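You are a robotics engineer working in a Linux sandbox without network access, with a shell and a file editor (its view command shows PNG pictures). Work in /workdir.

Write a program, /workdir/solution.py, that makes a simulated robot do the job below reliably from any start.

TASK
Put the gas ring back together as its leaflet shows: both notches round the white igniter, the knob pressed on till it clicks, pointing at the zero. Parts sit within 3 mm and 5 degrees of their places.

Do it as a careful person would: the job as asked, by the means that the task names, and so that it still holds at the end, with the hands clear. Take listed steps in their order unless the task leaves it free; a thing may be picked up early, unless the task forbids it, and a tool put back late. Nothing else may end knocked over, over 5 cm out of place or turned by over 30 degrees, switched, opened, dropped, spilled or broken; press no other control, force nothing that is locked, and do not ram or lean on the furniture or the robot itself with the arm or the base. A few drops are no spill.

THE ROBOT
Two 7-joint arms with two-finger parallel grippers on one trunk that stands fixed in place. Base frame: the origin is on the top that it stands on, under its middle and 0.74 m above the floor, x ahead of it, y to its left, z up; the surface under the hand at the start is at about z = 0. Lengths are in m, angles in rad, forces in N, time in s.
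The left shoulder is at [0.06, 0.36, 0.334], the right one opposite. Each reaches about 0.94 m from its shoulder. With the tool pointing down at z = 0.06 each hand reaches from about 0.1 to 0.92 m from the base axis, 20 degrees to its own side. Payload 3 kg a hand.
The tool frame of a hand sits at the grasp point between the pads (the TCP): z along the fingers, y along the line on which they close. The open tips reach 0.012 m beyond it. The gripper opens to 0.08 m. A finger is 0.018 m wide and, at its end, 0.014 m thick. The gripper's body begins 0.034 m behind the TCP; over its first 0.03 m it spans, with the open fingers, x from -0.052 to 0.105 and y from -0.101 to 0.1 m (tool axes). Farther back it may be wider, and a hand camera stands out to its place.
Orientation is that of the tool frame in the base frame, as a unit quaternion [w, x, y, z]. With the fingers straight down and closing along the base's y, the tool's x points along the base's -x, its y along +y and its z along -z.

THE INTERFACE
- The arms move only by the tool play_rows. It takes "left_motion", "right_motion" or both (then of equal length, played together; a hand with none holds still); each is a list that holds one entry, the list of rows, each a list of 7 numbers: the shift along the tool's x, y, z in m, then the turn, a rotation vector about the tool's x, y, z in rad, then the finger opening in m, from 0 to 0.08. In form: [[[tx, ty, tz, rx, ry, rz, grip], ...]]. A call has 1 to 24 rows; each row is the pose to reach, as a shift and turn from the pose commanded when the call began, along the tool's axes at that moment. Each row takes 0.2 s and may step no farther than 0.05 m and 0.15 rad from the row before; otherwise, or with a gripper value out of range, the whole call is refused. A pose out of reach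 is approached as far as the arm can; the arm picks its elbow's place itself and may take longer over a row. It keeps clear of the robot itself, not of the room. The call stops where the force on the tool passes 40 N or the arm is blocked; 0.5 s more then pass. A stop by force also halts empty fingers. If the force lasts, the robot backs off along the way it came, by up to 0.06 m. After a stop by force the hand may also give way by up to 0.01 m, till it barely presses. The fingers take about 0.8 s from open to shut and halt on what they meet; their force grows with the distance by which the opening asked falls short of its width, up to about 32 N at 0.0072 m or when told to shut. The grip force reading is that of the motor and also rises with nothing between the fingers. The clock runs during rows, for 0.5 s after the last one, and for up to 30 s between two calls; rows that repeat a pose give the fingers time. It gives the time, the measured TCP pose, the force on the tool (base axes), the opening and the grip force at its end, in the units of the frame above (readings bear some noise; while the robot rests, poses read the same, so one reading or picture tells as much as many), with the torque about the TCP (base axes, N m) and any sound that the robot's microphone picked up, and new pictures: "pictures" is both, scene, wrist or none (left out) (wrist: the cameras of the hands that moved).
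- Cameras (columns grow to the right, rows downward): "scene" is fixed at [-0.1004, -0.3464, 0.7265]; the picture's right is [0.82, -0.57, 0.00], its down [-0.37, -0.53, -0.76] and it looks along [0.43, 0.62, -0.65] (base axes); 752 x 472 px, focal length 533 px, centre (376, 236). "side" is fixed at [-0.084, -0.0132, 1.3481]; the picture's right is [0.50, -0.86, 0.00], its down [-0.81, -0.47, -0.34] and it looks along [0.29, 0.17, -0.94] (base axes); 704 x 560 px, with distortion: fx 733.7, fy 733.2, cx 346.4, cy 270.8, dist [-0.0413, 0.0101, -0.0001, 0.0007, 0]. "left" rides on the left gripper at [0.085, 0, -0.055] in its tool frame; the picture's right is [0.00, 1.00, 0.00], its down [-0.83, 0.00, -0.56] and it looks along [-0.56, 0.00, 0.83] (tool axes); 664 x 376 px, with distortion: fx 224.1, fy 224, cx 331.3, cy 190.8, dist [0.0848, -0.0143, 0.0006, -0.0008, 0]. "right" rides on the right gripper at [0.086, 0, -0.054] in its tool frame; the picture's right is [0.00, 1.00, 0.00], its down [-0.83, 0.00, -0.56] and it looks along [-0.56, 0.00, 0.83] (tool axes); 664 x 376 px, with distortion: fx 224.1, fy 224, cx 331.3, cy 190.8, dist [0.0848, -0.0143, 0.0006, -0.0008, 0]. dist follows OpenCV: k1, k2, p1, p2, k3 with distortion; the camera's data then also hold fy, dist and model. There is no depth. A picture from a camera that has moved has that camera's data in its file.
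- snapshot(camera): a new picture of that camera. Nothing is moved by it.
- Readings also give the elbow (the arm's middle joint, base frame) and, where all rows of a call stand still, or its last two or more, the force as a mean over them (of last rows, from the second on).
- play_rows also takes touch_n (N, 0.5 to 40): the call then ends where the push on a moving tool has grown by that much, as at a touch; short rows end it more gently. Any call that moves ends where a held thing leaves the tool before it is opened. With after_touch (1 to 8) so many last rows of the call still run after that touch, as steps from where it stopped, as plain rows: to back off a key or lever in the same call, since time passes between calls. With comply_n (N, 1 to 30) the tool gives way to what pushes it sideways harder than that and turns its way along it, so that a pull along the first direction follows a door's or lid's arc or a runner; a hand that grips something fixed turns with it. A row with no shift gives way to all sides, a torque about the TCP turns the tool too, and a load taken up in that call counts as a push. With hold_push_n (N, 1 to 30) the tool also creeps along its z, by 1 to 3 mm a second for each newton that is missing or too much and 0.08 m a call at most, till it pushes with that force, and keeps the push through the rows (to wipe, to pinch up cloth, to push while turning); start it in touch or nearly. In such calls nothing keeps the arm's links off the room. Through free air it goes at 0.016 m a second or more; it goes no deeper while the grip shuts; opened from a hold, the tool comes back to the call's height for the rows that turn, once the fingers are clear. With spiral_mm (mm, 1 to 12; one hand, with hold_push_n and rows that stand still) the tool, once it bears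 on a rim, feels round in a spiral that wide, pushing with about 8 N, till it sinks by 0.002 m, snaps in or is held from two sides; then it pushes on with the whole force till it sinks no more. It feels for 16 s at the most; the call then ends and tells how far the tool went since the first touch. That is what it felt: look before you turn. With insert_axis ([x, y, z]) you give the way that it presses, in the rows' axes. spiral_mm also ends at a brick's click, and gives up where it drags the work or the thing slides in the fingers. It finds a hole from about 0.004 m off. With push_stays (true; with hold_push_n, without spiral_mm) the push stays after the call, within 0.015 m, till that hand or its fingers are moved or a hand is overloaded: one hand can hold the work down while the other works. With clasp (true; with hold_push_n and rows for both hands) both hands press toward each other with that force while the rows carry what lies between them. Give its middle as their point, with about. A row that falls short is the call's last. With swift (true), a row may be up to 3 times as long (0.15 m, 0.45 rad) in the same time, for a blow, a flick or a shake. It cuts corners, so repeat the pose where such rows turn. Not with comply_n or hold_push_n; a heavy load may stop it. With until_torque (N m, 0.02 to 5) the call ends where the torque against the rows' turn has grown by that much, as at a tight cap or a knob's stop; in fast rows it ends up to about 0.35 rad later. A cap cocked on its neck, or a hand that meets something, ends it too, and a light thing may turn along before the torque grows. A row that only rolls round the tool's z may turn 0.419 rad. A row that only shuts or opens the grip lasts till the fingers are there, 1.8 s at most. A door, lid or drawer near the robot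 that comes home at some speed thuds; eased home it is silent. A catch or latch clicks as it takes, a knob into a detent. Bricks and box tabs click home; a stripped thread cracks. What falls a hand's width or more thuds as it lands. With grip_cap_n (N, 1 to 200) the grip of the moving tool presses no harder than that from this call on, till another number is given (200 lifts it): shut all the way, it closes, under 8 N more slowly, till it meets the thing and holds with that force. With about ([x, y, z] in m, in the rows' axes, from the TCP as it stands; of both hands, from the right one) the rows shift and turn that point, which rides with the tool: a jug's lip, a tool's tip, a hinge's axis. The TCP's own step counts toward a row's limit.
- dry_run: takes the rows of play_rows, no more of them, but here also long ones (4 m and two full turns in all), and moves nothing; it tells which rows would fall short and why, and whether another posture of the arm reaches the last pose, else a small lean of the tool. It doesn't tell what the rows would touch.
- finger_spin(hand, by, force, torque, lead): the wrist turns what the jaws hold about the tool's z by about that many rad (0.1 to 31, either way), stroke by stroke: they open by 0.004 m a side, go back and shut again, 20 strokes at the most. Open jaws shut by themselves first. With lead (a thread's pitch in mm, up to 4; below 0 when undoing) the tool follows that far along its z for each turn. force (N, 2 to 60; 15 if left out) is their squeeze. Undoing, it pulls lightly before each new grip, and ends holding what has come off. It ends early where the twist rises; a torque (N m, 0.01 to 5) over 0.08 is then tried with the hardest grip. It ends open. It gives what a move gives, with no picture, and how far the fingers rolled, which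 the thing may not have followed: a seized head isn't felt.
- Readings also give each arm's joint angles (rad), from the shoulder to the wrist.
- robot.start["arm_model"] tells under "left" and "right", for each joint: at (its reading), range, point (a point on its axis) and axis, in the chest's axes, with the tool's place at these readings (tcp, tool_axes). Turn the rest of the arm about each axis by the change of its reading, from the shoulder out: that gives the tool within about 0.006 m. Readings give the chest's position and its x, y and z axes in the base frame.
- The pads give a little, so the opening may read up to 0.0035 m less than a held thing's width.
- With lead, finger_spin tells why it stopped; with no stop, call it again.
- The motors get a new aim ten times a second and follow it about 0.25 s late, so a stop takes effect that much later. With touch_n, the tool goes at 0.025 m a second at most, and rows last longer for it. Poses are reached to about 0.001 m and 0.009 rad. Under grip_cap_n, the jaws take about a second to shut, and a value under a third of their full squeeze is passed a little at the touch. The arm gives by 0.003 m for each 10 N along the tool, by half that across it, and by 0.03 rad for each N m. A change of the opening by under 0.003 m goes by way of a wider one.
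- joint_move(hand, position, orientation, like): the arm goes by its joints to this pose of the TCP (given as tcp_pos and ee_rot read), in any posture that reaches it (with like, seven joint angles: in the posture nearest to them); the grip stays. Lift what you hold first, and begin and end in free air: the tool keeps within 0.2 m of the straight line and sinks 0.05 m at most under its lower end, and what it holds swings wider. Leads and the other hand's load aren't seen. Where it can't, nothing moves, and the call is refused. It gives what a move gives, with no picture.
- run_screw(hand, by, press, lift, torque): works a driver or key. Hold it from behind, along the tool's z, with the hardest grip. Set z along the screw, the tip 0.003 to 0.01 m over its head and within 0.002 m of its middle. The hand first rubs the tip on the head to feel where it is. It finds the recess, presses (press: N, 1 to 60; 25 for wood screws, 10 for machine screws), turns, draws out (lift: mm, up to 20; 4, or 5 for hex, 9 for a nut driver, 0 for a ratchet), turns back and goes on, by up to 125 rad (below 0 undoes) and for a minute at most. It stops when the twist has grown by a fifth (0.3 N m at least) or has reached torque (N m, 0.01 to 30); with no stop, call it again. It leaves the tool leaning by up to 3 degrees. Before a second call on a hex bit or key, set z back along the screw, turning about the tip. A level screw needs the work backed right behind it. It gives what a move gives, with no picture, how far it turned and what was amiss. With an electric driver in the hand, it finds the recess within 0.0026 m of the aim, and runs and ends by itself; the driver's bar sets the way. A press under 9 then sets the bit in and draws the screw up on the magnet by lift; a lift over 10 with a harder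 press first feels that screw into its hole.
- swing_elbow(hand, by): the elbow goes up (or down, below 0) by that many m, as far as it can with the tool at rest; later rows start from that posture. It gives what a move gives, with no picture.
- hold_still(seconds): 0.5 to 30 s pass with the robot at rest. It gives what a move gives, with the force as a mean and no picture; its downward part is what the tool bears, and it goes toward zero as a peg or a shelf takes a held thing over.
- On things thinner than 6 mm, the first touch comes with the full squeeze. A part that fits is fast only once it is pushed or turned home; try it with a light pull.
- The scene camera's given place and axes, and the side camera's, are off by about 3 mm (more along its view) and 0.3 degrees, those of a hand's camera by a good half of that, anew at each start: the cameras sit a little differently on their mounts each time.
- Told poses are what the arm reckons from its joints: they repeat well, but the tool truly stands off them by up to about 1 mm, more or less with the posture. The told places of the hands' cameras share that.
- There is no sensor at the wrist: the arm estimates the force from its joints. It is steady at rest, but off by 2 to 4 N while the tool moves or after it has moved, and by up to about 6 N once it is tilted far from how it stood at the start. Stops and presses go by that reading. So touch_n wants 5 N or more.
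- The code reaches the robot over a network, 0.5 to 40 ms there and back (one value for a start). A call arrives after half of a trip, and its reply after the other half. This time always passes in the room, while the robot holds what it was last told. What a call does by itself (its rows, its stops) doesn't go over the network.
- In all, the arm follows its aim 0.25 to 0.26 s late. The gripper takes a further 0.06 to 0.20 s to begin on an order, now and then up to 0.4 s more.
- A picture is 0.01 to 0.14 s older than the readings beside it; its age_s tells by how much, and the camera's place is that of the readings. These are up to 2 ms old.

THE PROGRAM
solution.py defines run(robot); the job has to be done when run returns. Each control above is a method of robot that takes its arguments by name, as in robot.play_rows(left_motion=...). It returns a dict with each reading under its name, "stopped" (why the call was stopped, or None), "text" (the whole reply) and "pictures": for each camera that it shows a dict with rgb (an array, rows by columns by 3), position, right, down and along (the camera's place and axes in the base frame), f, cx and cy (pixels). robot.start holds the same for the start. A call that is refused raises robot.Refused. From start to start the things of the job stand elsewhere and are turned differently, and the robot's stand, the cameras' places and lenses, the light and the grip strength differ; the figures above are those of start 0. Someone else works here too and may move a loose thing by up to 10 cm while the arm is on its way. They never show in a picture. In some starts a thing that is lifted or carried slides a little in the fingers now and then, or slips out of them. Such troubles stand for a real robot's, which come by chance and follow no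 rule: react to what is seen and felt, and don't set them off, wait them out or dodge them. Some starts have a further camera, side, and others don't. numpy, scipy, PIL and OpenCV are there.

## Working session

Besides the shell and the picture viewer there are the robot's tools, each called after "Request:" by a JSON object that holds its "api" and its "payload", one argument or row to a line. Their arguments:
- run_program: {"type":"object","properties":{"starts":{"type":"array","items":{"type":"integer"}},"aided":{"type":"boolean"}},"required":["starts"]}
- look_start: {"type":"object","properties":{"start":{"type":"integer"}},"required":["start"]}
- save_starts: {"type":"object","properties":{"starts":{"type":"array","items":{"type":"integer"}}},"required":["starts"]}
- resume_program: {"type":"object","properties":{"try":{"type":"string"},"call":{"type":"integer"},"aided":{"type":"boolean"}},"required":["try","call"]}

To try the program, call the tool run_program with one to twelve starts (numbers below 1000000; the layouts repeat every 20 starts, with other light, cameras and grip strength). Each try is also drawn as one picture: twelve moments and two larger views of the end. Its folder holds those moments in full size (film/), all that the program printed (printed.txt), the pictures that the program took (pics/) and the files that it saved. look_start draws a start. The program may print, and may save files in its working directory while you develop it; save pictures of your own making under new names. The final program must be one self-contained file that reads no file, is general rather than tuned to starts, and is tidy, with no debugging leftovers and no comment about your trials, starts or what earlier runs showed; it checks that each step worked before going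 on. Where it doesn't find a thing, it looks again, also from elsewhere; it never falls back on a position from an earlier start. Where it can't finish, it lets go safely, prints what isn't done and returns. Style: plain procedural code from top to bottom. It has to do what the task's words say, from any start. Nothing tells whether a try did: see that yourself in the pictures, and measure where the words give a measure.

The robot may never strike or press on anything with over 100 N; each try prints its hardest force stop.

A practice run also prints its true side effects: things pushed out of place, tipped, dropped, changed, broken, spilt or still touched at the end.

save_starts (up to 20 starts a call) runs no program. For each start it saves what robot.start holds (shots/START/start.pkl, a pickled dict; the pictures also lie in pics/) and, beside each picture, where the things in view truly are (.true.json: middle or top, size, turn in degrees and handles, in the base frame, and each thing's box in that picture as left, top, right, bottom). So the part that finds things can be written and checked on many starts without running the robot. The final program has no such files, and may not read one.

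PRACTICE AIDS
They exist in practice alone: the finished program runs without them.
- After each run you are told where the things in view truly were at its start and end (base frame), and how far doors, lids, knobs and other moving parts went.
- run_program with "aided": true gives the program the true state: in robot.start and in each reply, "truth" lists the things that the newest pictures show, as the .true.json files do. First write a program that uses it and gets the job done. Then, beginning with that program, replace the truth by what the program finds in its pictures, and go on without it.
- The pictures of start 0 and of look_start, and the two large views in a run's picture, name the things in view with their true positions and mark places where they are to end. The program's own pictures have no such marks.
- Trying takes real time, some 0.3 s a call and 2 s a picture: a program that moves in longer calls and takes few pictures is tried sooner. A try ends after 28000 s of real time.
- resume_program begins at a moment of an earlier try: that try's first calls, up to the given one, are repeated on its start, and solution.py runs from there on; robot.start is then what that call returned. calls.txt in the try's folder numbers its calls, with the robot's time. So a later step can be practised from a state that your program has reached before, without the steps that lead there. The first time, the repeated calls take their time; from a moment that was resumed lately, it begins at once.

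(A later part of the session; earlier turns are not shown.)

```bash
cd /workdir && cat src/b_vision.py
```

```text
# ---------------------------------------------------------------- seeing

HANDS = ('left', 'right')
CAMERA_MOUNT = frame(0.085, 0, -0.0551, yaw=90 * DEG, roll=-np.arcsin(0.5622))

# How far a fit may move a thing: mm along x, y and z, then degrees about them.
SPREAD_UNITS = np.array([MM, MM, MM, DEG, DEG, DEG])
STANDING = np.array([4, 4, 0, 0, 0, 3]) * SPREAD_UNITS
LYING = np.array([2, 2, 0.7, 0.15, 0.15, 3]) * SPREAD_UNITS
LOOSE = np.array([4, 4, 4, 5, 5, 4]) * SPREAD_UNITS
KNOWN = np.array([1.2, 1.2, 0.8, 0.15, 0.15, 0.25]) * SPREAD_UNITS
SEATED = np.array([1, 1, 0.7, 0.7, 0.7, 2]) * SPREAD_UNITS
MOUNTED = np.array([2, 2, 3, 0.2, 0.2, 0.2]) * SPREAD_UNITS
# These three are in the axes of the tool that holds the thing.
GRIPPED = np.array([0.7, 1.5, 0.15, 0.3, 0.3, 3]) * SPREAD_UNITS
FIRM = np.array([0.2, 0.3, 0.15, 0.4, 0.4, 0.5]) * SPREAD_UNITS
SLID = np.array([4, 0.4, 4, 1, 6, 2]) * SPREAD_UNITS

SCATTER = np.random.default_rng(0).normal(size=(1500, 6)) * (np.arange(1500) % 15 > 0)[:, None]


def make_view(world, hand, picture, width):
    """A hand camera's picture without its distortion, with the tool's pose at that moment."""
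    lens = np.array([[picture['f'], 0, picture['cx']],
                     [0, picture.get('fy', picture['f']), picture['cy']], [0, 0, 1]], float)
    rgb = np.asarray(picture['rgb'], np.float32)
    lookup = cv2.initUndistortRectifyMap(lens, np.array(picture.get('dist', [0] * 5), float),
                                         None, lens, rgb.shape[1::-1], cv2.CV_32FC1)
    valid = cv2.remap(np.ones(rgb.shape[:2], np.uint8), *lookup, cv2.INTER_NEAREST)
    camera = frame(*picture['position'])
    axes = np.array([picture['right'], picture['down'], picture['along']], float).T
    camera[:3, :3] = Rotation.from_matrix(axes).as_matrix()
    image = blur(cv2.remap(rgb, *lookup, cv2.INTER_CUBIC), 0.6).clip(0)
    return {'hand': hand, 'width': width, 'lens': lens, 'mounts': world['mounts'],
            'tool': camera @ inv(CAMERA_MOUNT), 'image': image, 'load': {},
            'grain': np.median(abs(np.diff(image, axis=1))),
            'valid': cv2.erode(valid, np.ones((11, 11)), borderValue=0) > 0}


def blur(image, sigma):
    return cv2.GaussianBlur(image, (0, 0), sigma)


def camera_of(view):
    return view['tool'] @ view['mounts'][view['hand']]


def project(view, pose, points):
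    seen = apply(inv(camera_of(view)) @ pose, points) @ view['lens'].T
    return np.where(seen[:, 2:] > 0.01, seen[:, :2] / seen[:, 2:].clip(0.01), -1)


def visible(view, pose, points, others):
    """Which points of a thing are in the picture and hidden by neither fingers nor others."""
    column, row = project(view, pose, points).astype(int).T
    rows, columns = view['valid'].shape
    seen = view['valid'][row.clip(0, rows - 1), column.clip(0, columns - 1)]
    screens = [(SHAPES[name]['solids'], place) for name, place in {**others, **view['load']}.items()]
    for solids, place in screens + [(finger_solids(view['width']), view['tool'])]:
        eye = (inv(place) @ camera_of(view))[:3, 3]
        rays = apply(inv(place) @ pose, points[seen]) - eye
        seen[seen] = ~blocked(solids, eye, rays - 3 * MM * unit(rays), 0.5 * MM)
    return seen


def edge_profiles(view, shape, samples, pose, others, offsets):
    """How strongly the picture shows each visible sample, at these offsets across it in pixels.

    Returns the samples' indices, pixels, normals and strengths from 0 to 1.
    """
    eye = (inv(pose) @ camera_of(view))[:3, 3]
    index = np.flatnonzero(visible(view, pose, samples[:, :3], others))
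    index = index[~blocked(shape['solids'], eye, samples[index, :3] - eye, -0.2 * MM)]
    rays = unit(samples[index, :3] - eye)
    aside = 0.002 * unit(np.cross(samples[index, 3:6], rays))
    outward = (blocked(shape['solids'], eye, rays - aside).astype(int)
               - blocked(shape['solids'], eye, rays + aside))
    keep = (samples[index, 6] != OUTLINE) | (outward != 0)
    index, outward = index[keep], outward[keep, None]
    points, directions, look = samples[index, :3], samples[index, 3:6], samples[index, 6:]
    pixels = project(view, pose, points)
    along = project(view, pose, points + 0.7 * MM * directions) - pixels
    normals = unit(along)[:, ::-1] * [1, -1]
    if not len(index):
        return index, pixels, normals, np.zeros((0, len(offsets)))

    def colours(shift, smear):
        spots = (pixels + shift * normals)[:, None] + offsets[:, None] * normals[:, None]
        return sum(cv2.remap(view['image'], np.float32(spots + k * smear[:, None]), None,
                             cv2.INTER_CUBIC) for k in (-1, 0, 1)) / 3

    before, after = colours(-0.7, along), colours(0.7, along)
    rise = after - before
    contrast = np.sqrt((rise ** 2).mean(2) + 3 * rise.var(2))
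    if shape['tint'] is not None:
        contrast = np.where(look == OUTLINE, rise @ shape['tint'] * outward, contrast)
    if (look >= DARK_LINE).any():
        beside = project(view, pose, points + 2.2 * MM * np.cross(directions, [0, 0, 1]))
        width = abs(((beside - pixels) * normals).sum(1, keepdims=True)).clip(1.5)
        left, middle, right = (colours(k * width, normals * width / 4).mean(2) for k in (-1, 0, 1))
        sign = np.where(look == DARK_LINE, -1, 1)
        ridge = sign * (middle - (left + right) / 2) - 0.35 * abs(left - right)
        contrast = np.where(look >= DARK_LINE, ridge, contrast)
    faint = 0.5 + 4 * view['grain'] + 0.03 * after.mean((1, 2)).clip(0)[:, None]
    return index, pixels, normals, contrast.clip(0) / (contrast.clip(0) + faint)


def match_edges(view, shape, pose, others, span):
    """The picture's best edge within span pixels of each visible sample.

    Returns the samples' points, the edges as planes through the camera, and their strengths.
    """
    offsets = np.arange(-span, span + 0.1, 0.25)
    index, pixels, normals, power = edge_profiles(view, shape, shape['edges'], pose, others, offsets)
    left, middle, right = power[:, :-2], power[:, 1:-1], power[:, 2:]
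    peaks = middle * ((middle >= left) & (middle > right))
    best = (peaks * np.exp(-0.5 * (offsets[1:-1] / span) ** 2)).argmax(1)
    left, middle, right, peaks = (a[np.arange(len(best)), best] for a in (left, middle, right, peaks))
    fraction = (right - left) / (2 * (2 * middle - left - right).clip(1e-6))
    found = pixels + normals * (offsets[best + 1] + 0.25 * fraction.clip(-1, 1))[:, None]
    planes = np.c_[normals, -(normals * found).sum(1)] @ view['lens']
    return shape['edges'][index, :3], planes, ((peaks - 0.2) / 0.25).clip(0, 1)


def edge_rates(view, pose, axes, points, planes):
    """How many pixels the points lie off their edges, and how fast that changes with a step of
    the thing (along axes given in its frame) and with a step of the camera.
    """
    to_camera = inv(camera_of(view)) @ pose
    seen = apply(to_camera, points)
    slope = planes / seen[:, 2:]
    own = slope @ (to_camera @ axes)[:3, :3]
    return ((slope * seen).sum(1), np.c_[own, np.cross(apply(inv(axes), points), own)],
            -np.c_[slope, np.cross(seen, slope)])


def rough_step(shape, views, pose, axes, spread, others, taken):
    """The step, in units of the spread, that lays the most samples on edges. Many steps are
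    tried, and again more closely round the best, so that a neighbouring edge is no trap.
    """
    offsets = np.arange(-20, 20.1, 0.5)
    rates, peaks = [], []
    for view in views:
        samples = shape['edges'][::1 + len(shape['edges']) * len(views) // 1200]
        index, pixels, normals, power = edge_profiles(view, shape, samples, pose, others, offsets)
        planes = np.c_[normals, -(normals * pixels).sum(1)] @ view['lens']
        rates.append(edge_rates(view, pose, axes, samples[index, :3], planes)[1] * spread)
        peaks.append((power - 0.15).clip(0) * (power == maximum_filter1d(power, 3)))
    rates, peaks = np.vstack(rates), np.vstack(peaks)
    if len(rates) < 10:
        return np.zeros(6)
    peaks[:, :6] = peaks[:, -6:] = 0
    steps = SCATTER * (0.4 if taken.any() else 1)
    for width in (2.5, 1.8, 1.3, 1.0, 0.8):
        reward = np.max([np.roll(peaks, k, 1) * np.exp(-(k / width) ** 2 / 8) for k in range(-6, 7)], 0)
        columns = np.rint(2 * (steps @ rates.T - offsets[0])).astype(int).clip(0, len(offsets) - 1)
        score = reward[np.arange(len(rates)), columns].mean(1) - 0.004 * ((taken + steps) ** 2).sum(1)
        best = steps[np.unique(-score, return_index=True)[1][:60]]
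        firmness = np.linalg.cholesky(rates.T @ rates / len(rates) / (0.35 * width) ** 2 + 9 * np.eye(6))
        steps = best.repeat(15, 0) + SCATTER[:15 * len(best)] @ inv(firmness)
    return best[0]


def fit(name, views, pose, spread, others, axes=np.eye(4), calibrate=False):
    """Move a thing's pose till its edges lie on those in the views; with calibrate, move the
    cameras on their mounts too. Returns the pose and the share of its edges that were found.
    """
    total = np.zeros(18)
    for _ in range(0 if calibrate else 1 + (spread[0] > 3 * MM)):
        step = rough_step(SHAPES[name], views, pose, axes, spread, others, total[:6])
        total[:6] += step
        pose = pose @ axes @ pose_of_step(step * spread) @ inv(axes)
    spread = np.r_[spread, MOUNTED * calibrate, MOUNTED * calibrate]
    for span in (6, 4, 3, 2, 1.5) if calibrate else (2, 1.5):
        matches = [match_edges(view, SHAPES[name], pose, others, span) for view in views]
        for scale in (0.6, 0.4, 0.3, 0.3):
            normal, pull, agreed = np.eye(18), -total, []
            for view, (points, planes, strength) in zip(views, matches):
                error, own, mount = edge_rates(view, pose, axes, points, planes)
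                rates = np.hstack([own] + [mount * (view['hand'] == hand) for hand in HANDS]) * spread
                weight = 0.4 * strength / (1 + (error / (scale * span)) ** 2)
                normal = normal + rates.T * weight @ rates
                pull = pull - rates.T * weight @ error
                agreed += list(strength * np.exp(-(error / 0.9) ** 4))
            step = np.linalg.solve(normal, pull)
            total += step
            steps = (step * spread).reshape(3, 6)
            pose = pose @ axes @ pose_of_step(steps[0]) @ inv(axes)
            for hand, change in zip(HANDS, steps[1:]):
                views[0]['mounts'][hand] = views[0]['mounts'][hand] @ pose_of_step(change)
    return pose, sum(agreed) / (len(agreed) + 5)


def evidence(name, views, samples, pose, others):
    """For each sample, how far the views speak for an edge there (above 0) or against one."""
    score = np.zeros(len(samples))
    for view in views:
        index, _, _, power = edge_profiles(view, SHAPES[name], samples, pose, others, np.zeros(1))
        score[index] += (power[:, 0] - 0.25) / len(views)
    return score


def turn_to_marks(name, views, pose, others):
    """Turn a round part about its axis so that its notch, slots or pointer match the views.

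    Also returns by how much that turn beats every clearly different one.
    """
    marks, mouth = SHAPES[name]['marks'], SHAPES[name]['mouth']
    if not len(marks):
        return pose, np.inf
    angles = np.arange(360) * DEG
    samples = np.vstack([moved_samples(frame(yaw=a), np.vstack([marks, mouth])) for a in angles])
    signs = np.r_[np.ones(len(marks)), -np.ones(len(mouth))]
    score = evidence(name, views, samples, pose, others).reshape(360, -1) @ signs
    best = angles[score.argmax()]
    rivals = abs(wrapped(angles - best)) > (8 if name == 'crown' else 20) * DEG
    return pose @ frame(yaw=best), score.max() - score[rivals].max()


def past_fingers(view):
    """The mask of the pixels that show the room and not the hand."""
    if 'open' not in view:
        rows, columns = view['valid'].shape
        row, column = np.mgrid[2:rows:4, 2:columns:4]
        mount = view['mounts'][view['hand']]
        rays = np.dstack([column, row, np.ones_like(row)]) @ (mount[:3, :3] @ inv(view['lens'])).T
        hand = blocked(finger_solids(view['width']), mount[:3, 3], rays.reshape(-1, 3), 3.5 * MM)
        hand = cv2.resize(np.float32(hand.reshape(row.shape)), (columns, rows))
        view['open'] = np.float32(view['valid'] & (hand == 0))
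    return view['open']


def flatten(view, image, grid, z):
    """Lay an image of this view onto a level grid (corner, cell, counts) at height z."""
    corner, cell, counts = grid
    cells = np.array([[0, cell, corner[0]], [cell, 0, corner[1]], [0, 0, z], [0, 0, 1]])
    return cv2.warpPerspective(image, view['lens'] @ inv(camera_of(view))[:3] @ cells,
                               (int(counts[1]), int(counts[0])),
                               flags=cv2.INTER_LINEAR | cv2.WARP_INVERSE_MAP)


def grid_points(grid):
    corner, cell, counts = grid
    return corner + cell * np.dstack(np.indices(counts))


def likely_poses(name, views, low, high, floor):
    """The places between two corners where a thing lying level on this floor best explains
    the edges that the views agree on.
    """
    shape = SHAPES[name]
    cell = 6 * MM if name == 'stove' else 2 * MM
    grid = np.array(low), cell, ((np.array(high) - low) / cell).astype(int)
    spots = grid_points(grid)
    signed = shape['tint'] is not None
    field, weights = 0, 1e-6
    for view in views:
        levels = np.log(view['image'] + 15)
        levels = levels @ shape['tint'] if signed else levels.mean(2)
        flat = flatten(view, np.dstack([levels, past_fingers(view)]), grid, floor + shape['face'])
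        along_x, along_y = np.gradient(blur(flat[..., 0], 0.6))
        slope = along_x + 1j * along_y
        eye = camera_of(view)[:3, 3]
        weight = cv2.erode(flat[..., 1], np.ones((5, 5))) > 0.99
        weight = weight / (((spots - eye[:2]) ** 2).sum(2) + eye[2] ** 2) ** 3
        direction = np.exp(1j * np.angle(slope) * (1 if signed else 2))
        field = field + weight * direction * abs(slope) / (abs(slope) + (0.1 if signed else 0.03))
        weights = weights + weight
    field = np.complex64(field / weights)
    half = int(shape['radius'] / cell) + 2
    turns = shape['symmetry'] and not len(shape['marks'])
    angles = np.arange(0, shape['symmetry'], 1.5 * cell / shape['radius']) if turns else [0.0]
    peaks = []
    for angle in angles:
        outline = moved_samples(frame(yaw=angle), shape['outline'])
        kernel = np.zeros((2 * half + 1, 2 * half + 1), np.complex64)
        np.add.at(kernel, tuple(np.rint(half - outline[:, :2] / cell).astype(int).T),
                  (outline[:, 4] + 1j * outline[:, 3]) ** (1 if signed else 2) / len(outline))
        score = np.float32(fftconvolve(field, kernel, 'same').real)
        tops = (score == cv2.dilate(score, np.ones((7, 7)))) & (score > max(0.08, score.max() / 2))
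        peaks += [(value, *spot, angle) for value, spot in zip(score[tops], spots[tops])]
    poses = []
    for _, x, y, angle in sorted(peaks, reverse=True):
        if len(poses) < 6 and all(norm(pose[:2, 3] - [x, y]) > 4 * cell for pose in poses):
            poses.append(frame(x, y, floor, angle))
    return poses


def best_views(name, views, pose, others, count):
    """The views that show the most of a thing from nearest by."""
    def worth(view):
        share = visible(view, pose, SHAPES[name]['outline'][::3, :3], others).mean()
        return share ** 2 / norm(camera_of(view)[:3, 3] - pose[:3, 3])
    return sorted(views, key=worth, reverse=True)[:count]


def recognise(name, views, pose, spread, others):
    """Fit a thing from a rough guess. Returns its pose and how well the views bear it out."""
    views = best_views(name, views, pose, others, 3)
    pose, quality = fit(name, views, pose, spread, others)
    if len(SHAPES[name]['marks']):
        pose, _ = turn_to_marks(name, views, pose, others)
        pose, quality = fit(name, views, pose, spread / 2, others)
    if len(SHAPES[name]['plain']):
        quality -= 2 * max(0, 0.08 + evidence(name, views, SHAPES[name]['plain'], pose, others).mean())
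    return pose, quality


def detect(name, views, low, high, others, floor=0.0, spread=STANDING):
    """The best pose for a thing between two corners of the table, with its quality."""
    found = [recognise(name, views, pose, spread, others)
             for pose in likely_poses(name, views, low, high, floor)
             if floor or all(norm(pose[:2, 3] - place[:2, 3]) > 0.02 for place in others.values())]
    return max(found, key=lambda pair: pair[1], default=(None, 0.0))


# ---------------------------------------------------------------- the room

CELL = 2.5 * MM
LEAFLET_LEAN, LEAFLET_TOP = np.tan(30 * DEG), 0.27
PEG_TOP = 0.122


def texture(view):
    """The fine detail of a view at even contrast, with the mask of what counts as a 4th channel."""
    mask = past_fingers(view)[..., None]
    levels = np.log(blur(view['image'], 0.8) + 15)
    grey = levels.mean(2)
    detail = np.dstack([grey, 1.5 * (levels[..., 0] - levels[..., 2]), 3 * (levels[..., 1] - grey)])
    detail -= np.median(detail, axis=(0, 1))
    detail = (detail - blur(detail * mask, 4) / (blur(mask, 4)[..., None] + 1e-3)) * mask
    return np.dstack([detail / np.sqrt(blur((detail ** 2).sum(2), 3) + 0.04 ** 2)[..., None], mask])


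def agreement(views, textures, grid, z):
    """How well the views agree, cell by cell, that there is a marked surface at height z."""
    layers = np.array([flatten(view, image, grid, z) for view, image in zip(views, textures)])
    count, squares = layers[..., 3].sum(0), (layers[..., :3] ** 2).sum((0, 3))
    shared = ((layers[..., :3].sum(0) ** 2).sum(2) - squares) / (count * (count - 1)).clip(1)
    return blur(shared, 1.8).clip(0) / (blur(squares / count.clip(1), 1.8) + 0.06) * (count > 2.5)


def leaflet_heights(views, grid, nearest):
    """The heights of the leaflets that lean along the back of the table, beyond x = nearest."""
    corner, _, counts = grid
    textures = [texture(view) for view in views]
    score = np.mean([agreement(views, textures,
                               ((nearest + z * LEAFLET_LEAN, corner[1]), CELL, (50, counts[1])), z) ** 2
                     for z in np.arange(0, 0.15, 3 * MM)], axis=0)
    taken = cv2.morphologyEx(np.uint8(score.max(0) > 0.17)[None], cv2.MORPH_CLOSE, np.ones((1, 21)))
    count, labels = cv2.connectedComponents(taken)
    x = grid_points(grid)[..., 0]
    heights = np.where(x > nearest + 0.26, LEAFLET_TOP, 0.0)
    for label in range(1, count):
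        columns = labels[0] == label
        if columns.sum() > 8:
            foot = nearest + CELL * score[:, columns].sum(1).argmax()
            heights[:, columns] = ((x[:, columns] - foot) / LEAFLET_LEAN).clip(0, LEAFLET_TOP)
    return heights


def stand_heights(views, grid, stove, farthest):
    """The heights of the green stands, whose thin pegs count as a block over the whole stand."""
    total = 0
    for view in views:
        mask = past_fingers(view)
        green = np.log(view['image'][..., 1] + 5) - np.log(view['image'][..., 0] + 5)
        total = total + flatten(view, np.dstack([(green - np.median(green)) * mask, mask]), grid, 0.02)
    spots = grid_points(grid)
    green = total[..., 0] > 0.1 * total[..., 1].clip(1)
    green &= (abs(spots[..., 1] - stove[1, 3]) > 0.22) & (spots[..., 0] < farthest)
    green = cv2.morphologyEx(np.uint8(green), cv2.MORPH_CLOSE, np.ones((7, 7)))
    green = cv2.morphologyEx(green, cv2.MORPH_OPEN, np.ones((9, 9)))
    stands = np.zeros(green.shape, np.float32)
    for contour in cv2.findContours(green, cv2.RETR_EXTERNAL, cv2.CHAIN_APPROX_SIMPLE)[0]:
        cv2.fillConvexPoly(stands, cv2.convexHull(contour), 1.0)
    return np.maximum(0.025 * stands, PEG_TOP * cv2.erode(stands, np.ones((9, 9))))


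def map_room(views, stove):
    """A grid round the stove with the heights of what stands there and isn't part of the job."""
    grid = np.array([-0.1, stove[1, 3] - 0.7]), CELL, (380, 560)
    back = apply(stove, SHAPES['stove']['outline'][:, :3])[:, 0].max()
    return grid, np.maximum(leaflet_heights(views, grid, back),
                            stand_heights(views, grid, stove, back + 0.03))


def cells_of(grid, points):
    corner, cell, counts = grid
    return tuple(np.rint((points[:, :2] - corner) / cell).astype(int).clip(0, np.array(counts) - 1).T)


def others_than(world, name):
    return {other: pose for other, pose in world['poses'].items() if other != name}


def obstacles(world, name, margin):
    """The height map of all but the named part, widened by the margin; bare table counts as -1."""
    grid, heights = world['room']
    heights = np.float32(np.where(heights > 0, heights, -1))
    for other, pose in others_than(world, name).items():
        points = apply(pose, SHAPES[other]['cover'])
        np.maximum.at(heights, cells_of(grid, points), points[:, 2])
    size = 2 * round(margin / CELL) + 1
    return grid, cv2.dilate(heights, cv2.getStructuringElement(cv2.MORPH_ELLIPSE, (size, size)))


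def overlaps(height_map, points):
    """How far each point lies under the surface of a height map."""
    grid, heights = height_map
    return heights[cells_of(grid, points)] - points[:, 2]
```

```bash
cd /workdir && cat src/c_motion.py
```

```text
# ---------------------------------------------------------------- moving

SIDE = {'left': 1, 'right': -1}
SHOULDERS = {hand: np.array([0.06, 0.36 * SIDE[hand], 0.334]) for hand in HANDS}
PILLARS = ((0.055, 0.36, 0.078), (0.055, -0.36, 0.078), (0.0, 0.0, 0.05))  # x, y, radius
DOWN = frame(pitch=np.pi)
WRIST = np.array([0, 0, -0.207])
NEAREST, FARTHEST, WIDEST_TWIST = 0.30, 0.80, 160 * DEG
SAFE_HEIGHT = 0.34
OPEN = 0.08
EMPTY_HAND = hand_points([0, OPEN])


def arm_coordinates(hand, tool):
    """The wrist's bearing and distance from the shoulder, the tool's height, its twist from the
    middle of the last joint's range, its pitch and its roll.
    """
    x, y, _ = apply(tool, WRIST) - SHOULDERS[hand]
    yaw, pitch, roll = Rotation.from_matrix((tool @ DOWN)[:3, :3]).as_euler('ZYX')
    bearing = np.arctan2(y, x)
    twist = wrapped(yaw - bearing + SIDE[hand] * 45 * DEG)
    return np.array([bearing, np.hypot(x, y), tool[2, 3], twist, pitch, roll])


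def tool_at(hand, coordinates):
    bearing, distance, height, twist, pitch, roll = coordinates
    tool = frame(0, 0, height, twist + bearing - SIDE[hand] * 45 * DEG, pitch, roll) @ DOWN
    wrist = SHOULDERS[hand][:2] + distance * np.array([np.cos(bearing), np.sin(bearing)])
    tool[:2, 3] = wrist - apply(tool, WRIST)[:2]
    return tool


def reach_cost(hand, tool):
    """Grows toward the limits of the arm and is infinite beyond them."""
    bearing, distance, _, twist, _, _ = arm_coordinates(hand, tool)
    slack = min((distance - NEAREST) / 0.04, (FARTHEST - distance) / 0.06,
                (WIDEST_TWIST - abs(twist)) / (35 * DEG), (105 * DEG - abs(bearing)) / (15 * DEG))
    return np.inf if slack < 0 else 3 * max(0, 1 - slack) ** 2 + 0.1 * abs(twist) + 0.3 * abs(bearing)


def pillar_gap(points):
    """How far the points stay from the arms' bases and the trunk."""
    return min(np.hypot(points[:, 0] - x, points[:, 1] - y).min() - radius for x, y, radius in PILLARS)


def route(hand, start, end, points, height_map):
    """Tool poses from start to end: up, round the shoulder above all in the way, and down."""
    first, last = arm_coordinates(hand, start), arm_coordinates(hand, end)
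    shares = np.linspace(0, 1, 2 + int(max(abs(last - first) * [25, 40, 0, 8, 8, 8])))
    choices = []
    for bulge in (0, 0.05, -0.05, 0.1, -0.1, 0.15):
        track = first + shares[:, None] * (last - first)
        room = np.clip(track[:, 1] + bulge, NEAREST + 0.03, FARTHEST - 0.03) - track[:, 1]
        track[:, 1] += room * np.sin(np.pi * shares)
        tools = [tool_at(hand, coordinates) for coordinates in track]
        swept = [apply(tool, points) for tool in tools]
        height = max(tool[2, 3] + max(0, overlaps(height_map, cloud).max() + 0.018)
                     for tool, cloud in zip(tools, swept))
        crowding = np.mean([max(0, 0.025 - pillar_gap(cloud)) for cloud in swept])
        choices.append((height + 100 * crowding + 0.1 * abs(bulge), height, tools))
    _, height, tools = min(choices, key=lambda choice: choice[0])
    return [raised(tool, height - tool[2, 3]) for tool in tools] + [end]


def row_to(start, tool, opening):
    return [float(value) for value in (*step_between(start, tool), opening)]


def note_reply(world, reply):
    world['reply'] = reply
    for hand in HANDS:
        w, x, y, z = reply[hand + '_ee_rot']
        world['tools'][hand] = frame(*reply[hand + '_tcp_pos'])
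        world['tools'][hand][:3, :3] = Rotation.from_quat([x, y, z, w]).as_matrix()


def play(world, rows, **options):
    """Play rows for one hand or both; tells whether they all ran."""
    motions = {hand + '_motion': [rows[hand]] for hand in rows}
    note_reply(world, world['robot'].play_rows(**motions, **options))
    return not world['reply']['stopped'] and 'out of reach' not in world['reply']['text']


def move(world, paths, stride=0.04, **options):
    """Take hands through lists of poses of equal length, at most stride metres a row."""
    tracks = {hand: [world['tools'][hand]] for hand in paths}
    for goals in zip(*paths.values()):
        starts = [track[-1] for track in tracks.values()]
        steps = [step_between(start, goal) for start, goal in zip(starts, goals)]
        count = 1 + int(max(max(norm(step[:3]), 0.3 * norm(step[3:])) for step in steps) / stride)
        for track, start, step in zip(tracks.values(), starts, steps):
            track += [start @ pose_of_step(step * (i + 1) / count) for i in range(count)]
    tracks = {hand: track + track[-1:] for hand, track in tracks.items()}
    for i in range(0, max(map(len, tracks.values())) - 1, 22):
        rows = {hand: [row_to(track[i], tool, world['openings'][hand]) for tool in track[i + 1:i + 23]]
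                for hand, track in tracks.items()}
        if not play(world, rows, **options):
            return False
    return True


def ease(world, hand, tool):
    """Move slowly and stop at a touch; tells whether the hand got there."""
    return move(world, {hand: [tool]}, stride=0.004, touch_n=8)


def stay(world, hand, count, **options):
    return play(world, {hand: [[0.0] * 6 + [world['openings'][hand]]] * count}, **options)


def set_fingers(world, hand, opening):
    world['openings'][hand] = float(min(opening, OPEN))
    stay(world, hand, 3)


def look(world, hand):
    """A new view from a hand, whose camera's pose also gives the tool's more finely."""
    picture = world['robot'].snapshot(camera=hand)['pictures'][hand]
    view = make_view(world, hand, picture, world['reply'][hand + '_width'])
    world['tools'][hand] = view['tool']
    return view


def can_follow(world, hand, path):
    """Ask the robot whether the hand can go through these poses."""
    rows = [[0.0] * 7]
    for index in np.unique(np.linspace(0, len(path) - 1, 24).round().astype(int)):
        row = row_to(world['tools'][hand], path[index], world['openings'][hand])
        turns = [row[3:6] + laps * 2 * np.pi * unit(np.array(row[3:6])) for laps in (0, -1, 1)]
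        row[3:6] = min(turns, key=lambda turn: norm(turn - rows[-1][3:6])).tolist()
        rows.append(row)
    return 'short' not in world['robot'].dry_run(**{hand + '_motion': [rows[1:]]})['text']


def park(world, hand, outward=0.42):
    """Lift a hand out of the way, so far to its own side."""
    side = outward - 0.36
    bearing, distance = SIDE[hand] * np.arctan2(side, 0.3), max(0.38, np.hypot(side, 0.3))
    goal = tool_at(hand, [bearing, distance, SAFE_HEIGHT, 0, 0, 0])
    if norm(step_between(world['tools'][hand], goal)) > 0.02:
        height_map = obstacles(world, None, 10 * MM)
        move(world, {hand: route(hand, world['tools'][hand], goal, EMPTY_HAND, height_map)})


def make_way(world, hand, tools):
    """Park the other hand clear of where this one is going."""
    other = HANDS[hand == 'left']
    outward = max([0.42] + [SIDE[other] * tool[1, 3] + 0.4 for tool in tools])
    _, y, z = world['tools'][other][:3, 3]
    if SIDE[other] * y < outward - 0.03 or z < SAFE_HEIGHT - 0.06:
        park(world, other, outward)


def travel(world, hand, goal):
    """Take an empty hand to a pose above the table; tells whether it got there."""
    make_way(world, hand, [goal])
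    path = route(hand, world['tools'][hand], goal, EMPTY_HAND, obstacles(world, None, 10 * MM))
    return can_follow(world, hand, path) and move(world, {hand: path})


def look_round(world, point, count, hands=HANDS, distances=(0.22, 0.28, 0.36)):
    """Views of a point from so many different sides, taken by one of these hands."""
    height_map = obstacles(world, None, 20 * MM)
    choices = []
    for hand, yaw, pitch, distance in itertools.product(hands, range(0, 360, 20), (5, 22), distances):
        tool = (frame(*point, yaw * DEG, pitch * DEG) @ DOWN @ frame(*-CAMERA_MOUNT[:3, 3])
                @ frame(*-distance * CAMERA_MOUNT[:3, 2]))
        cloud = apply(tool, EMPTY_HAND)
        cost = reach_cost(hand, tool) + 5 * distance + pitch / 100
        if (cost < np.inf and tool[2, 3] > 0.14 and overlaps(height_map, cloud).max() < -0.025
                and pillar_gap(cloud) > 0.03):
            choices.append((cost, hand, yaw, tool))
    views, used = [], []
    for _, hand, yaw, tool in sorted(choices, key=lambda choice: choice[0]):
        if (len(views) < count and all(view['hand'] == hand for view in views)
                and all(abs(wrapped(yaw - other, 360)) > 70 for other in used)):
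            world['openings'][hand] = OPEN
            if travel(world, hand, tool):
                views.append(look(world, hand))
                used.append(yaw)
    return views
```

```bash
cd /workdir && cat src/d_job.py
```

```text
# ---------------------------------------------------------------- finding the things

FOUND = 0.45


def look_with_both(world, x, sides, z, pitch):
    move(world, {hand: [frame(x, y, z, pitch=pitch * DEG) @ DOWN] for hand, y in zip(HANDS, sides)})
    return [look(world, hand) for hand in HANDS]


def sweep_table(world):
    """Views of the whole table from both hands, in two rows along it."""
    middle = world['poses']['stove'][1, 3]
    views = []
    for x, z, pitch, shifts in ((0.48, 0.33, 15, (0, 0.12, 0.24)), (0.32, 0.31, 34, (0.24, 0.12, 0))):
        for shift in shifts:
            sides = middle + 0.08 + shift, min(middle - 0.4, -0.02) + shift
            views += look_with_both(world, x, sides, z, pitch)
    return views


def survey(world):
    """Find the stove, set the cameras right by it, map the room and find the parts."""
    move(world, {hand: [frame(*world['tools'][hand][:2, 3], 0.36) @ DOWN] for hand in HANDS})
    views = []
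    for sides in ((0.32, -0.16), (0.6, 0.1), (0.0, -0.5)):
        views += look_with_both(world, 0.4, sides, 0.36, 30)
        stove, quality = detect('stove', views, (0.0, -0.7), (0.8, 0.8), {})
        if quality > FOUND:
            break
    else:
        return False
    world['poses']['stove'] = stove
    views += sweep_table(world)
    stove, _ = fit('stove', views, stove, STANDING, {}, calibrate=True)
    world['room'] = map_room(views, stove)
    middle = apply(stove, np.array([0, -0.03, 0.06]))
    close = [view for hand in HANDS for view in look_round(world, middle, 3, [hand])]
    stove, _ = fit('stove', views + close, stove, STANDING, {}, calibrate=True)
    world['poses']['stove'] = world['stove'] = stove
    world['room'] = map_room(views, stove)
    for name in ('support', 'pan', 'star', 'cap', 'crown', 'collar', 'knob'):
        pose, quality = detect(name, views, (-0.05, stove[1, 3] - 0.6), (0.75, stove[1, 3] + 0.55),
                               world['poses'])
        if quality > 0.3:
            world['poses'][name] = pose
    return True


def search(world, name, near):
    """Look for a part round a point, and then all along the table."""
    world['poses'].pop(name, None)
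    middle = world['poses']['stove'][1, 3]
    spots = [(x, middle + y) for y in (-0.25, 0.25, 0, -0.45, 0.45) for x in (0.22, 0.45)]
    for x, y in [near[:2]] + sorted(spots, key=lambda spot: norm(spot - near[:2])):
        views = look_round(world, (x, y, 0.02), 3, distances=(0.3, 0.38))
        if not views:
            continue
        pose, quality = detect(name, views, (x - 0.28, y - 0.28), (x + 0.28, y + 0.28), world['poses'])
        if quality > FOUND + 0.1:
            world['poses'][name] = pose
            return True
    return False


# ---------------------------------------------------------------- planning

# The leaflet's steps, in mm. seat: the part's place on the stove (y, z). entry: how far above
# it the part first comes near something. width: what the fingers hold. spots: where they may
# hold it, ahead of and beside its middle. tip: the fingertips' height on the part. floor: their
# least height. drop: how far above its seat it may be let go once it is guided.
STEPS = {
    'pan': dict(seat=(0, 58), entry=25, width=2, spots=((0, 61), (0, -61)), tip=4, floor=3.7, drop=0),
    'crown': dict(seat=(0, 64.3), entry=10, width=57, spots=((0, 0),), tip=6, floor=3, drop=0),
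    'cap': dict(seat=(0, 79.1), entry=7.5, width=57, spots=((0, 0),), tip=4.5, floor=2, drop=6),
    'support': dict(seat=(0, 58), entry=6, width=6, spots=((46, 0), (-46, 0)), tip=37, floor=30, drop=0),
    'star': dict(seat=(0, 100.3), entry=8.5, width=47, spots=((0, 0),), tip=2, floor=1.5, drop=0),
    'collar': dict(seat=(-119.1, 58), entry=7, width=38.5, spots=((0, 0),), tip=1.5, floor=1.3, drop=5),
    'knob': dict(seat=(-119.1, 66.5), entry=14, width=35.5, spots=((0, 0),), tip=5, floor=2.5, drop=0),
}
PITCHES = (0, 10, 20, 28, 36, -10, -20)
TOO_COSTLY = 40


def seat_of(world, name):
    """Where a part is to end. The star goes where the support really sits."""
    y, z = np.array(STEPS[name]['seat']) * MM
    if name == 'star':
        return world['poses']['support'] @ frame(z=z - STEPS['support']['seat'][1] * MM)
    return world['poses']['stove'] @ frame(0, y, z)


def grasps(name):
    """The ways to hold a part, as (kind, tool pose in the part's frame). Grasps of one kind
    can't be told apart, since the part is symmetric.
    """
    step = STEPS[name]
    turns = {'support': range(0, 360, 90), 'star': range(45, 360, 90)}.get(name, range(0, 360, 15))
    if name == 'crown':
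        turns = [turn for turn in turns if abs(wrapped(turn, 180)) < 50]
    found = []
    for turn, spot, pitch in itertools.product(turns, step['spots'], PITCHES):
        lean = np.sin(pitch * DEG)
        height = max(step['tip'], step['floor'] + (9 - 8 * abs(lean)) * abs(lean))
        grasp = (frame(yaw=turn * DEG) @ frame(spot[0] * MM, spot[1] * MM, height * MM, 0, pitch * DEG)
                 @ DOWN @ frame(8 * MM * lean, 0, -12 * MM))
        found.append(((spot, pitch, turn if len(SHAPES[name]['marks']) else None), grasp))
    return found


def opening_for(name, slack):
    return min(OPEN, (STEPS[name]['width'] + slack) * MM)


def rate_grasps(world, name, pose, seated):
    """Each hand's usable grasps of a part at this pose, as {(hand, kind): [(cost, grasp)]}."""
    maps = [obstacles(world, name, margin * MM) for margin in (2.5, 7.5, 17.5)]
    points = hand_points([opening_for(name, 0), opening_for(name, 12 if seated else 22)])
    upper = points[:, 2] < -0.01
    leeway = STEPS[name]['drop'] * MM * seated
    rated = {}
    for kind, grasp in grasps(name):
        tool = pose @ grasp
        reach = {hand: reach_cost(hand, tool) for hand in HANDS}
        if min(reach.values()) == np.inf:
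            continue
        cloud = apply(tool, points)
        depths = [overlaps(height_map, cloud) for height_map in maps]
        sunk = max(0, depths[0].max())
        cost = abs(kind[1]) / (20 if kind[1] > 0 else 10) + 300 * sunk + 15 * (sunk > leeway)
        cost += 3 * ((depths[1] + 3 * MM * upper).max() > sunk)
        cost += 1 * ((depths[2] + 8 * MM * upper).max() > sunk)
        cost += 300 * max(0, 0.025 - pillar_gap(cloud))
        if seated:
            cost += 6 * tool[:2, 0] @ (world['poses']['stove'][:2, 3] - pose[:2, 3])
        for hand in HANDS:
            if cost + reach[hand] < TOO_COSTLY:
                rated.setdefault((hand, kind), []).append((cost + reach[hand], grasp))
    return rated


def pair_grasps(picks, places, goal):
    """Plans (cost, hand, grasp, where the part ends) that serve both ends, the cheapest first."""
    plans = [(first + second, hand, grasp, goal @ final @ inv(grasp))
             for (hand, kind), choices in picks.items() for first, grasp in choices
             for second, final in places.get((hand, kind), [])]
    return sorted(plans, key=lambda plan: plan[0])


def load_points(name, held):
    return np.vstack([hand_points([opening_for(name, 0)]), apply(held, SHAPES[name]['edges'][:, :3])])


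def first_workable(world, name, plans):
    """The first of the plans that the arm can follow from here to the end."""
    height_map = obstacles(world, name, 10 * MM)
    failed = []
    for _, hand, grasp, goal in plans:
        start, end = world['poses'][name] @ grasp, goal @ grasp
        if any(hand == other and norm(step_between(bad, tool)) < 0.3
               for other, bad in failed for tool in (start, end)):
            continue
        make_way(world, hand, [start, end])
        fetch = route(hand, world['tools'][hand], start, EMPTY_HAND, height_map)
        carry = route(hand, start, end, load_points(name, inv(grasp)), height_map)
        if not can_follow(world, hand, fetch):
            failed.append((hand, start))
        elif not can_follow(world, hand, fetch + carry):
            failed.append((hand, end))
        else:
            return hand, grasp, goal
    return None


def plan_step(world, name):
    """A hand, a grasp and the pose that the part is to be taken to."""
    seat = seat_of(world, name)
    picks = rate_grasps(world, name, world['poses'][name], False)
    places = rate_grasps(world, name, seat, True)
    return first_workable(world, name, pair_grasps(picks, places, seat))


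# ---------------------------------------------------------------- picking and placing

def shift_between(name, first, second):
    """How far the points of a thing move at most between two poses."""
    points = SHAPES[name]['edges'][:, :3]
    return norm(apply(first, points) - apply(second, points), axis=1).max()


def is_holding(world, hand, name):
    width = world['reply'][hand + '_width'] / MM
    return max(0.5, STEPS[name]['width'] - 6) < width < STEPS[name]['width'] + 4


def rise(world, hand, height):
    return move(world, {hand: [raised(world['tools'][hand], height)]}, stride=0.012)


def pick(world, name, hand, grasp):
    """Close in on a part, looking at each stage, and grip it. Returns its pose in the tool
    frame, or None if it wasn't where it was thought to be or wasn't gripped.
    """
    planned = guess = world['poses'][name]
    others = others_than(world, name)
    world['openings'][hand] = opening_for(name, 22)
    if not travel(world, hand, raised(planned @ grasp, 0.1)):
        return None
    views = []
    for height in (0.035, 0.0, None):
        views.append(look(world, hand))
        pose, quality = fit(name, views[-1:], guess, LYING, others)
        if quality < 0.35:
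            rise(world, hand, 0.04)
            search(world, name, planned[:3, 3])
            return None
        turned, lead = turn_to_marks(name, views, pose, others)
        guess = guess @ pose_of_step(step_between(guess, turned if lead > 0.3 else pose) * [1, 1, 0, 0, 0, 1])
        pose, _ = fit(name, views, guess, LYING, others)
        world['poses'][name] = guess
        if shift_between(name, planned, pose) > 0.012:
            return None
        if height is not None and not ease(world, hand, raised(pose @ grasp, height)):
            if world['tools'][hand][2, 3] > (pose @ grasp)[2, 3] + 2.5 * MM:
                return None
    set_fingers(world, hand, 0)
    if not is_holding(world, hand, name):
        set_fingers(world, hand, opening_for(name, 22))
        return None
    view = look(world, hand)
    pose, _ = fit(name, [view], pose, GRIPPED, others, inv(pose) @ view['tool'])
    return inv(view['tool']) @ pose


def pose_in_hand(world, name, view, held):
    """The held part's pose in the tool frame as this view shows it, or None if it doesn't."""
    others = others_than(world, name)
    steady, steady_quality = fit(name, [view], view['tool'] @ held, FIRM, others, inv(held))
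    slid, quality = fit(name, [view], view['tool'] @ held, SLID, others, inv(held))
    if max(quality, steady_quality) < 0.25:
        return None
    return inv(view['tool']) @ (slid if quality > steady_quality + 0.07 else steady)


def sight_stove(world, views):
    """Set the stove, and what is on it, where these close views show it."""
    pose, quality = fit('stove', views, world['stove'], KNOWN, others_than(world, 'stove'))
    if quality > 0.35:
        change = pose @ inv(world['poses']['stove'])
        for thing in ['stove'] + world['done']:
            world['poses'][thing] = change @ world['poses'][thing]
    return quality > 0.35


def watch(world, name, hand, held):
    """Look at the held part and the stove. Returns the part's pose in the tool frame."""
    if not is_holding(world, hand, name):
        return None
    view = look(world, hand)
    held = pose_in_hand(world, name, view, held)
    if held is not None:
        world['poses'].pop(name, None)
        view['load'] = {name: view['tool'] @ held}
        world['close views'] = world['close views'][:2] + world['close views'][2:][-1:] + [view]
        sight_stove(world, world['close views'])
        if name == 'star':
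            world['poses']['support'], _ = fit('support', world['close views'], world['poses']['support'],
                                               KNOWN, others_than(world, 'support'))
        world['poses'].update(view['load'])
    return held


def line_up(world, name, hand, held, turn):
    """Bring the held part down to just above where it enters its seat, correcting by sight."""
    entry = STEPS[name]['entry'] * MM
    for height in np.array([22, 12, 7, 4, 3.5, 3, 2.5, 2, 2, 2]) * MM:
        goal = raised(seat_of(world, name) @ turn, entry + height)
        ease(world, hand, goal @ inv(held))
        held = watch(world, name, hand, held)
        if held is None:
            return None
        miss = step_between(seat_of(world, name) @ turn, world['poses'][name])
        if height < 5 * MM and norm(miss[:2]) < 0.35 * MM and norm(miss[3:]) * SHAPES[name]['radius'] < 0.7 * MM:
            break
    return held


def lower(world, name, hand, held, turn):
    """Lower the lined-up part by touch; tells whether it is home."""
    seat = seat_of(world, name) @ turn
    points = apply(seat @ inv(held), hand_points([opening_for(name, 0)]))
    stop = min(overlaps(obstacles(world, name, 2.5 * MM), points).max(), STEPS[name]['drop'] * MM)
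    ease(world, hand, raised(seat, max(stop, -0.5 * MM)) @ inv(held))
    if name == 'knob':
        for force in (14, 24):
            if 'snap' not in world['reply']['text']:
                stay(world, hand, 12, hold_push_n=force)
        return 'snap' in world['reply']['text']
    view = look(world, hand)
    pose, quality = fit(name, [view], view['tool'] @ held, SEATED, others_than(world, name))
    return quality > 0.4 and step_between(seat, pose)[2] < max(stop, 0) + 2 * MM


def place(world, name, hand, held, turn):
    """Carry the held part to its seat. Tells whether it got there."""
    rise(world, hand, 0.04)
    over = raised(seat_of(world, name) @ turn, STEPS[name]['entry'] * MM + 0.04) @ inv(held)
    path = route(hand, world['tools'][hand], over, load_points(name, held), obstacles(world, name, 10 * MM))
    if not is_holding(world, hand, name) or not move(world, {hand: path}, stride=0.03):
        return False
    world['close views'] = []
    held = watch(world, name, hand, held)
    for _ in range(3):
        held = None if held is None else line_up(world, name, hand, held, turn)
        if held is None:
            return False
        if lower(world, name, hand, held, turn):
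            return True
    return False


def is_seated(world, name):
    change = inv(seat_of(world, name)) @ world['poses'][name]
    turn = wrapped(np.arctan2(change[1, 0], change[0, 0]), SHAPES[name]['symmetry'] or 1e-9)
    return norm(change[:3, 3]) < 2.6 * MM and abs(turn) < 4 * DEG and change[2, 2] > np.cos(4 * DEG)


def let_go(world, name, hand, turn):
    """Open the fingers, draw back and see how the part lies."""
    set_fingers(world, hand, opening_for(name, 12))
    views = []
    for height in (0.035, 0.05):
        rise(world, hand, height)
        world['openings'][hand] = OPEN
        views.append(look(world, hand))
    world['poses'][name] = seat_of(world, name) @ turn
    sight_stove(world, views)
    pose, quality = recognise(name, views, seat_of(world, name) @ turn, SEATED, others_than(world, name))
    world['poses'][name] = pose
    return quality > FOUND and is_seated(world, name)


def fit_part(world, name):
    """Do one step of the leaflet, trying again where it goes wrong."""
    for _ in range(6):
        if name not in world['poses'] and not search(world, name, world['poses']['stove'][:3, 3]):
            return False
        plan = plan_step(world, name)
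        if plan is None:
            return False
        hand, grasp, goal = plan
        held = pick(world, name, hand, grasp)
        if held is None:
            continue
        turn = inv(seat_of(world, name)) @ goal
        if place(world, name, hand, held, turn):
            return let_go(world, name, hand, turn) or True
        if is_holding(world, hand, name):
            return False
        search(world, name, world['tools'][hand][:3, 3])
    return False


def run(robot):
    world = {'robot': robot, 'tools': {}, 'poses': {}, 'done': [],
             'openings': dict.fromkeys(HANDS, OPEN), 'mounts': dict.fromkeys(HANDS, CAMERA_MOUNT)}
    note_reply(world, robot.start)
    if not survey(world):
        print('The gas ring was not found; nothing is done.')
        return
    for name in STEPS:
        if not fit_part(world, name):
            break
        world['done'].append(name)
    for hand in sorted(HANDS, key=lambda hand: world['tools'][hand][2, 3]):
        park(world, hand)
    missing = [name for name in STEPS if name not in world['done']]
    print('Not fitted: ' + ', '.join(missing) if missing else 'The gas ring is back together.')
```

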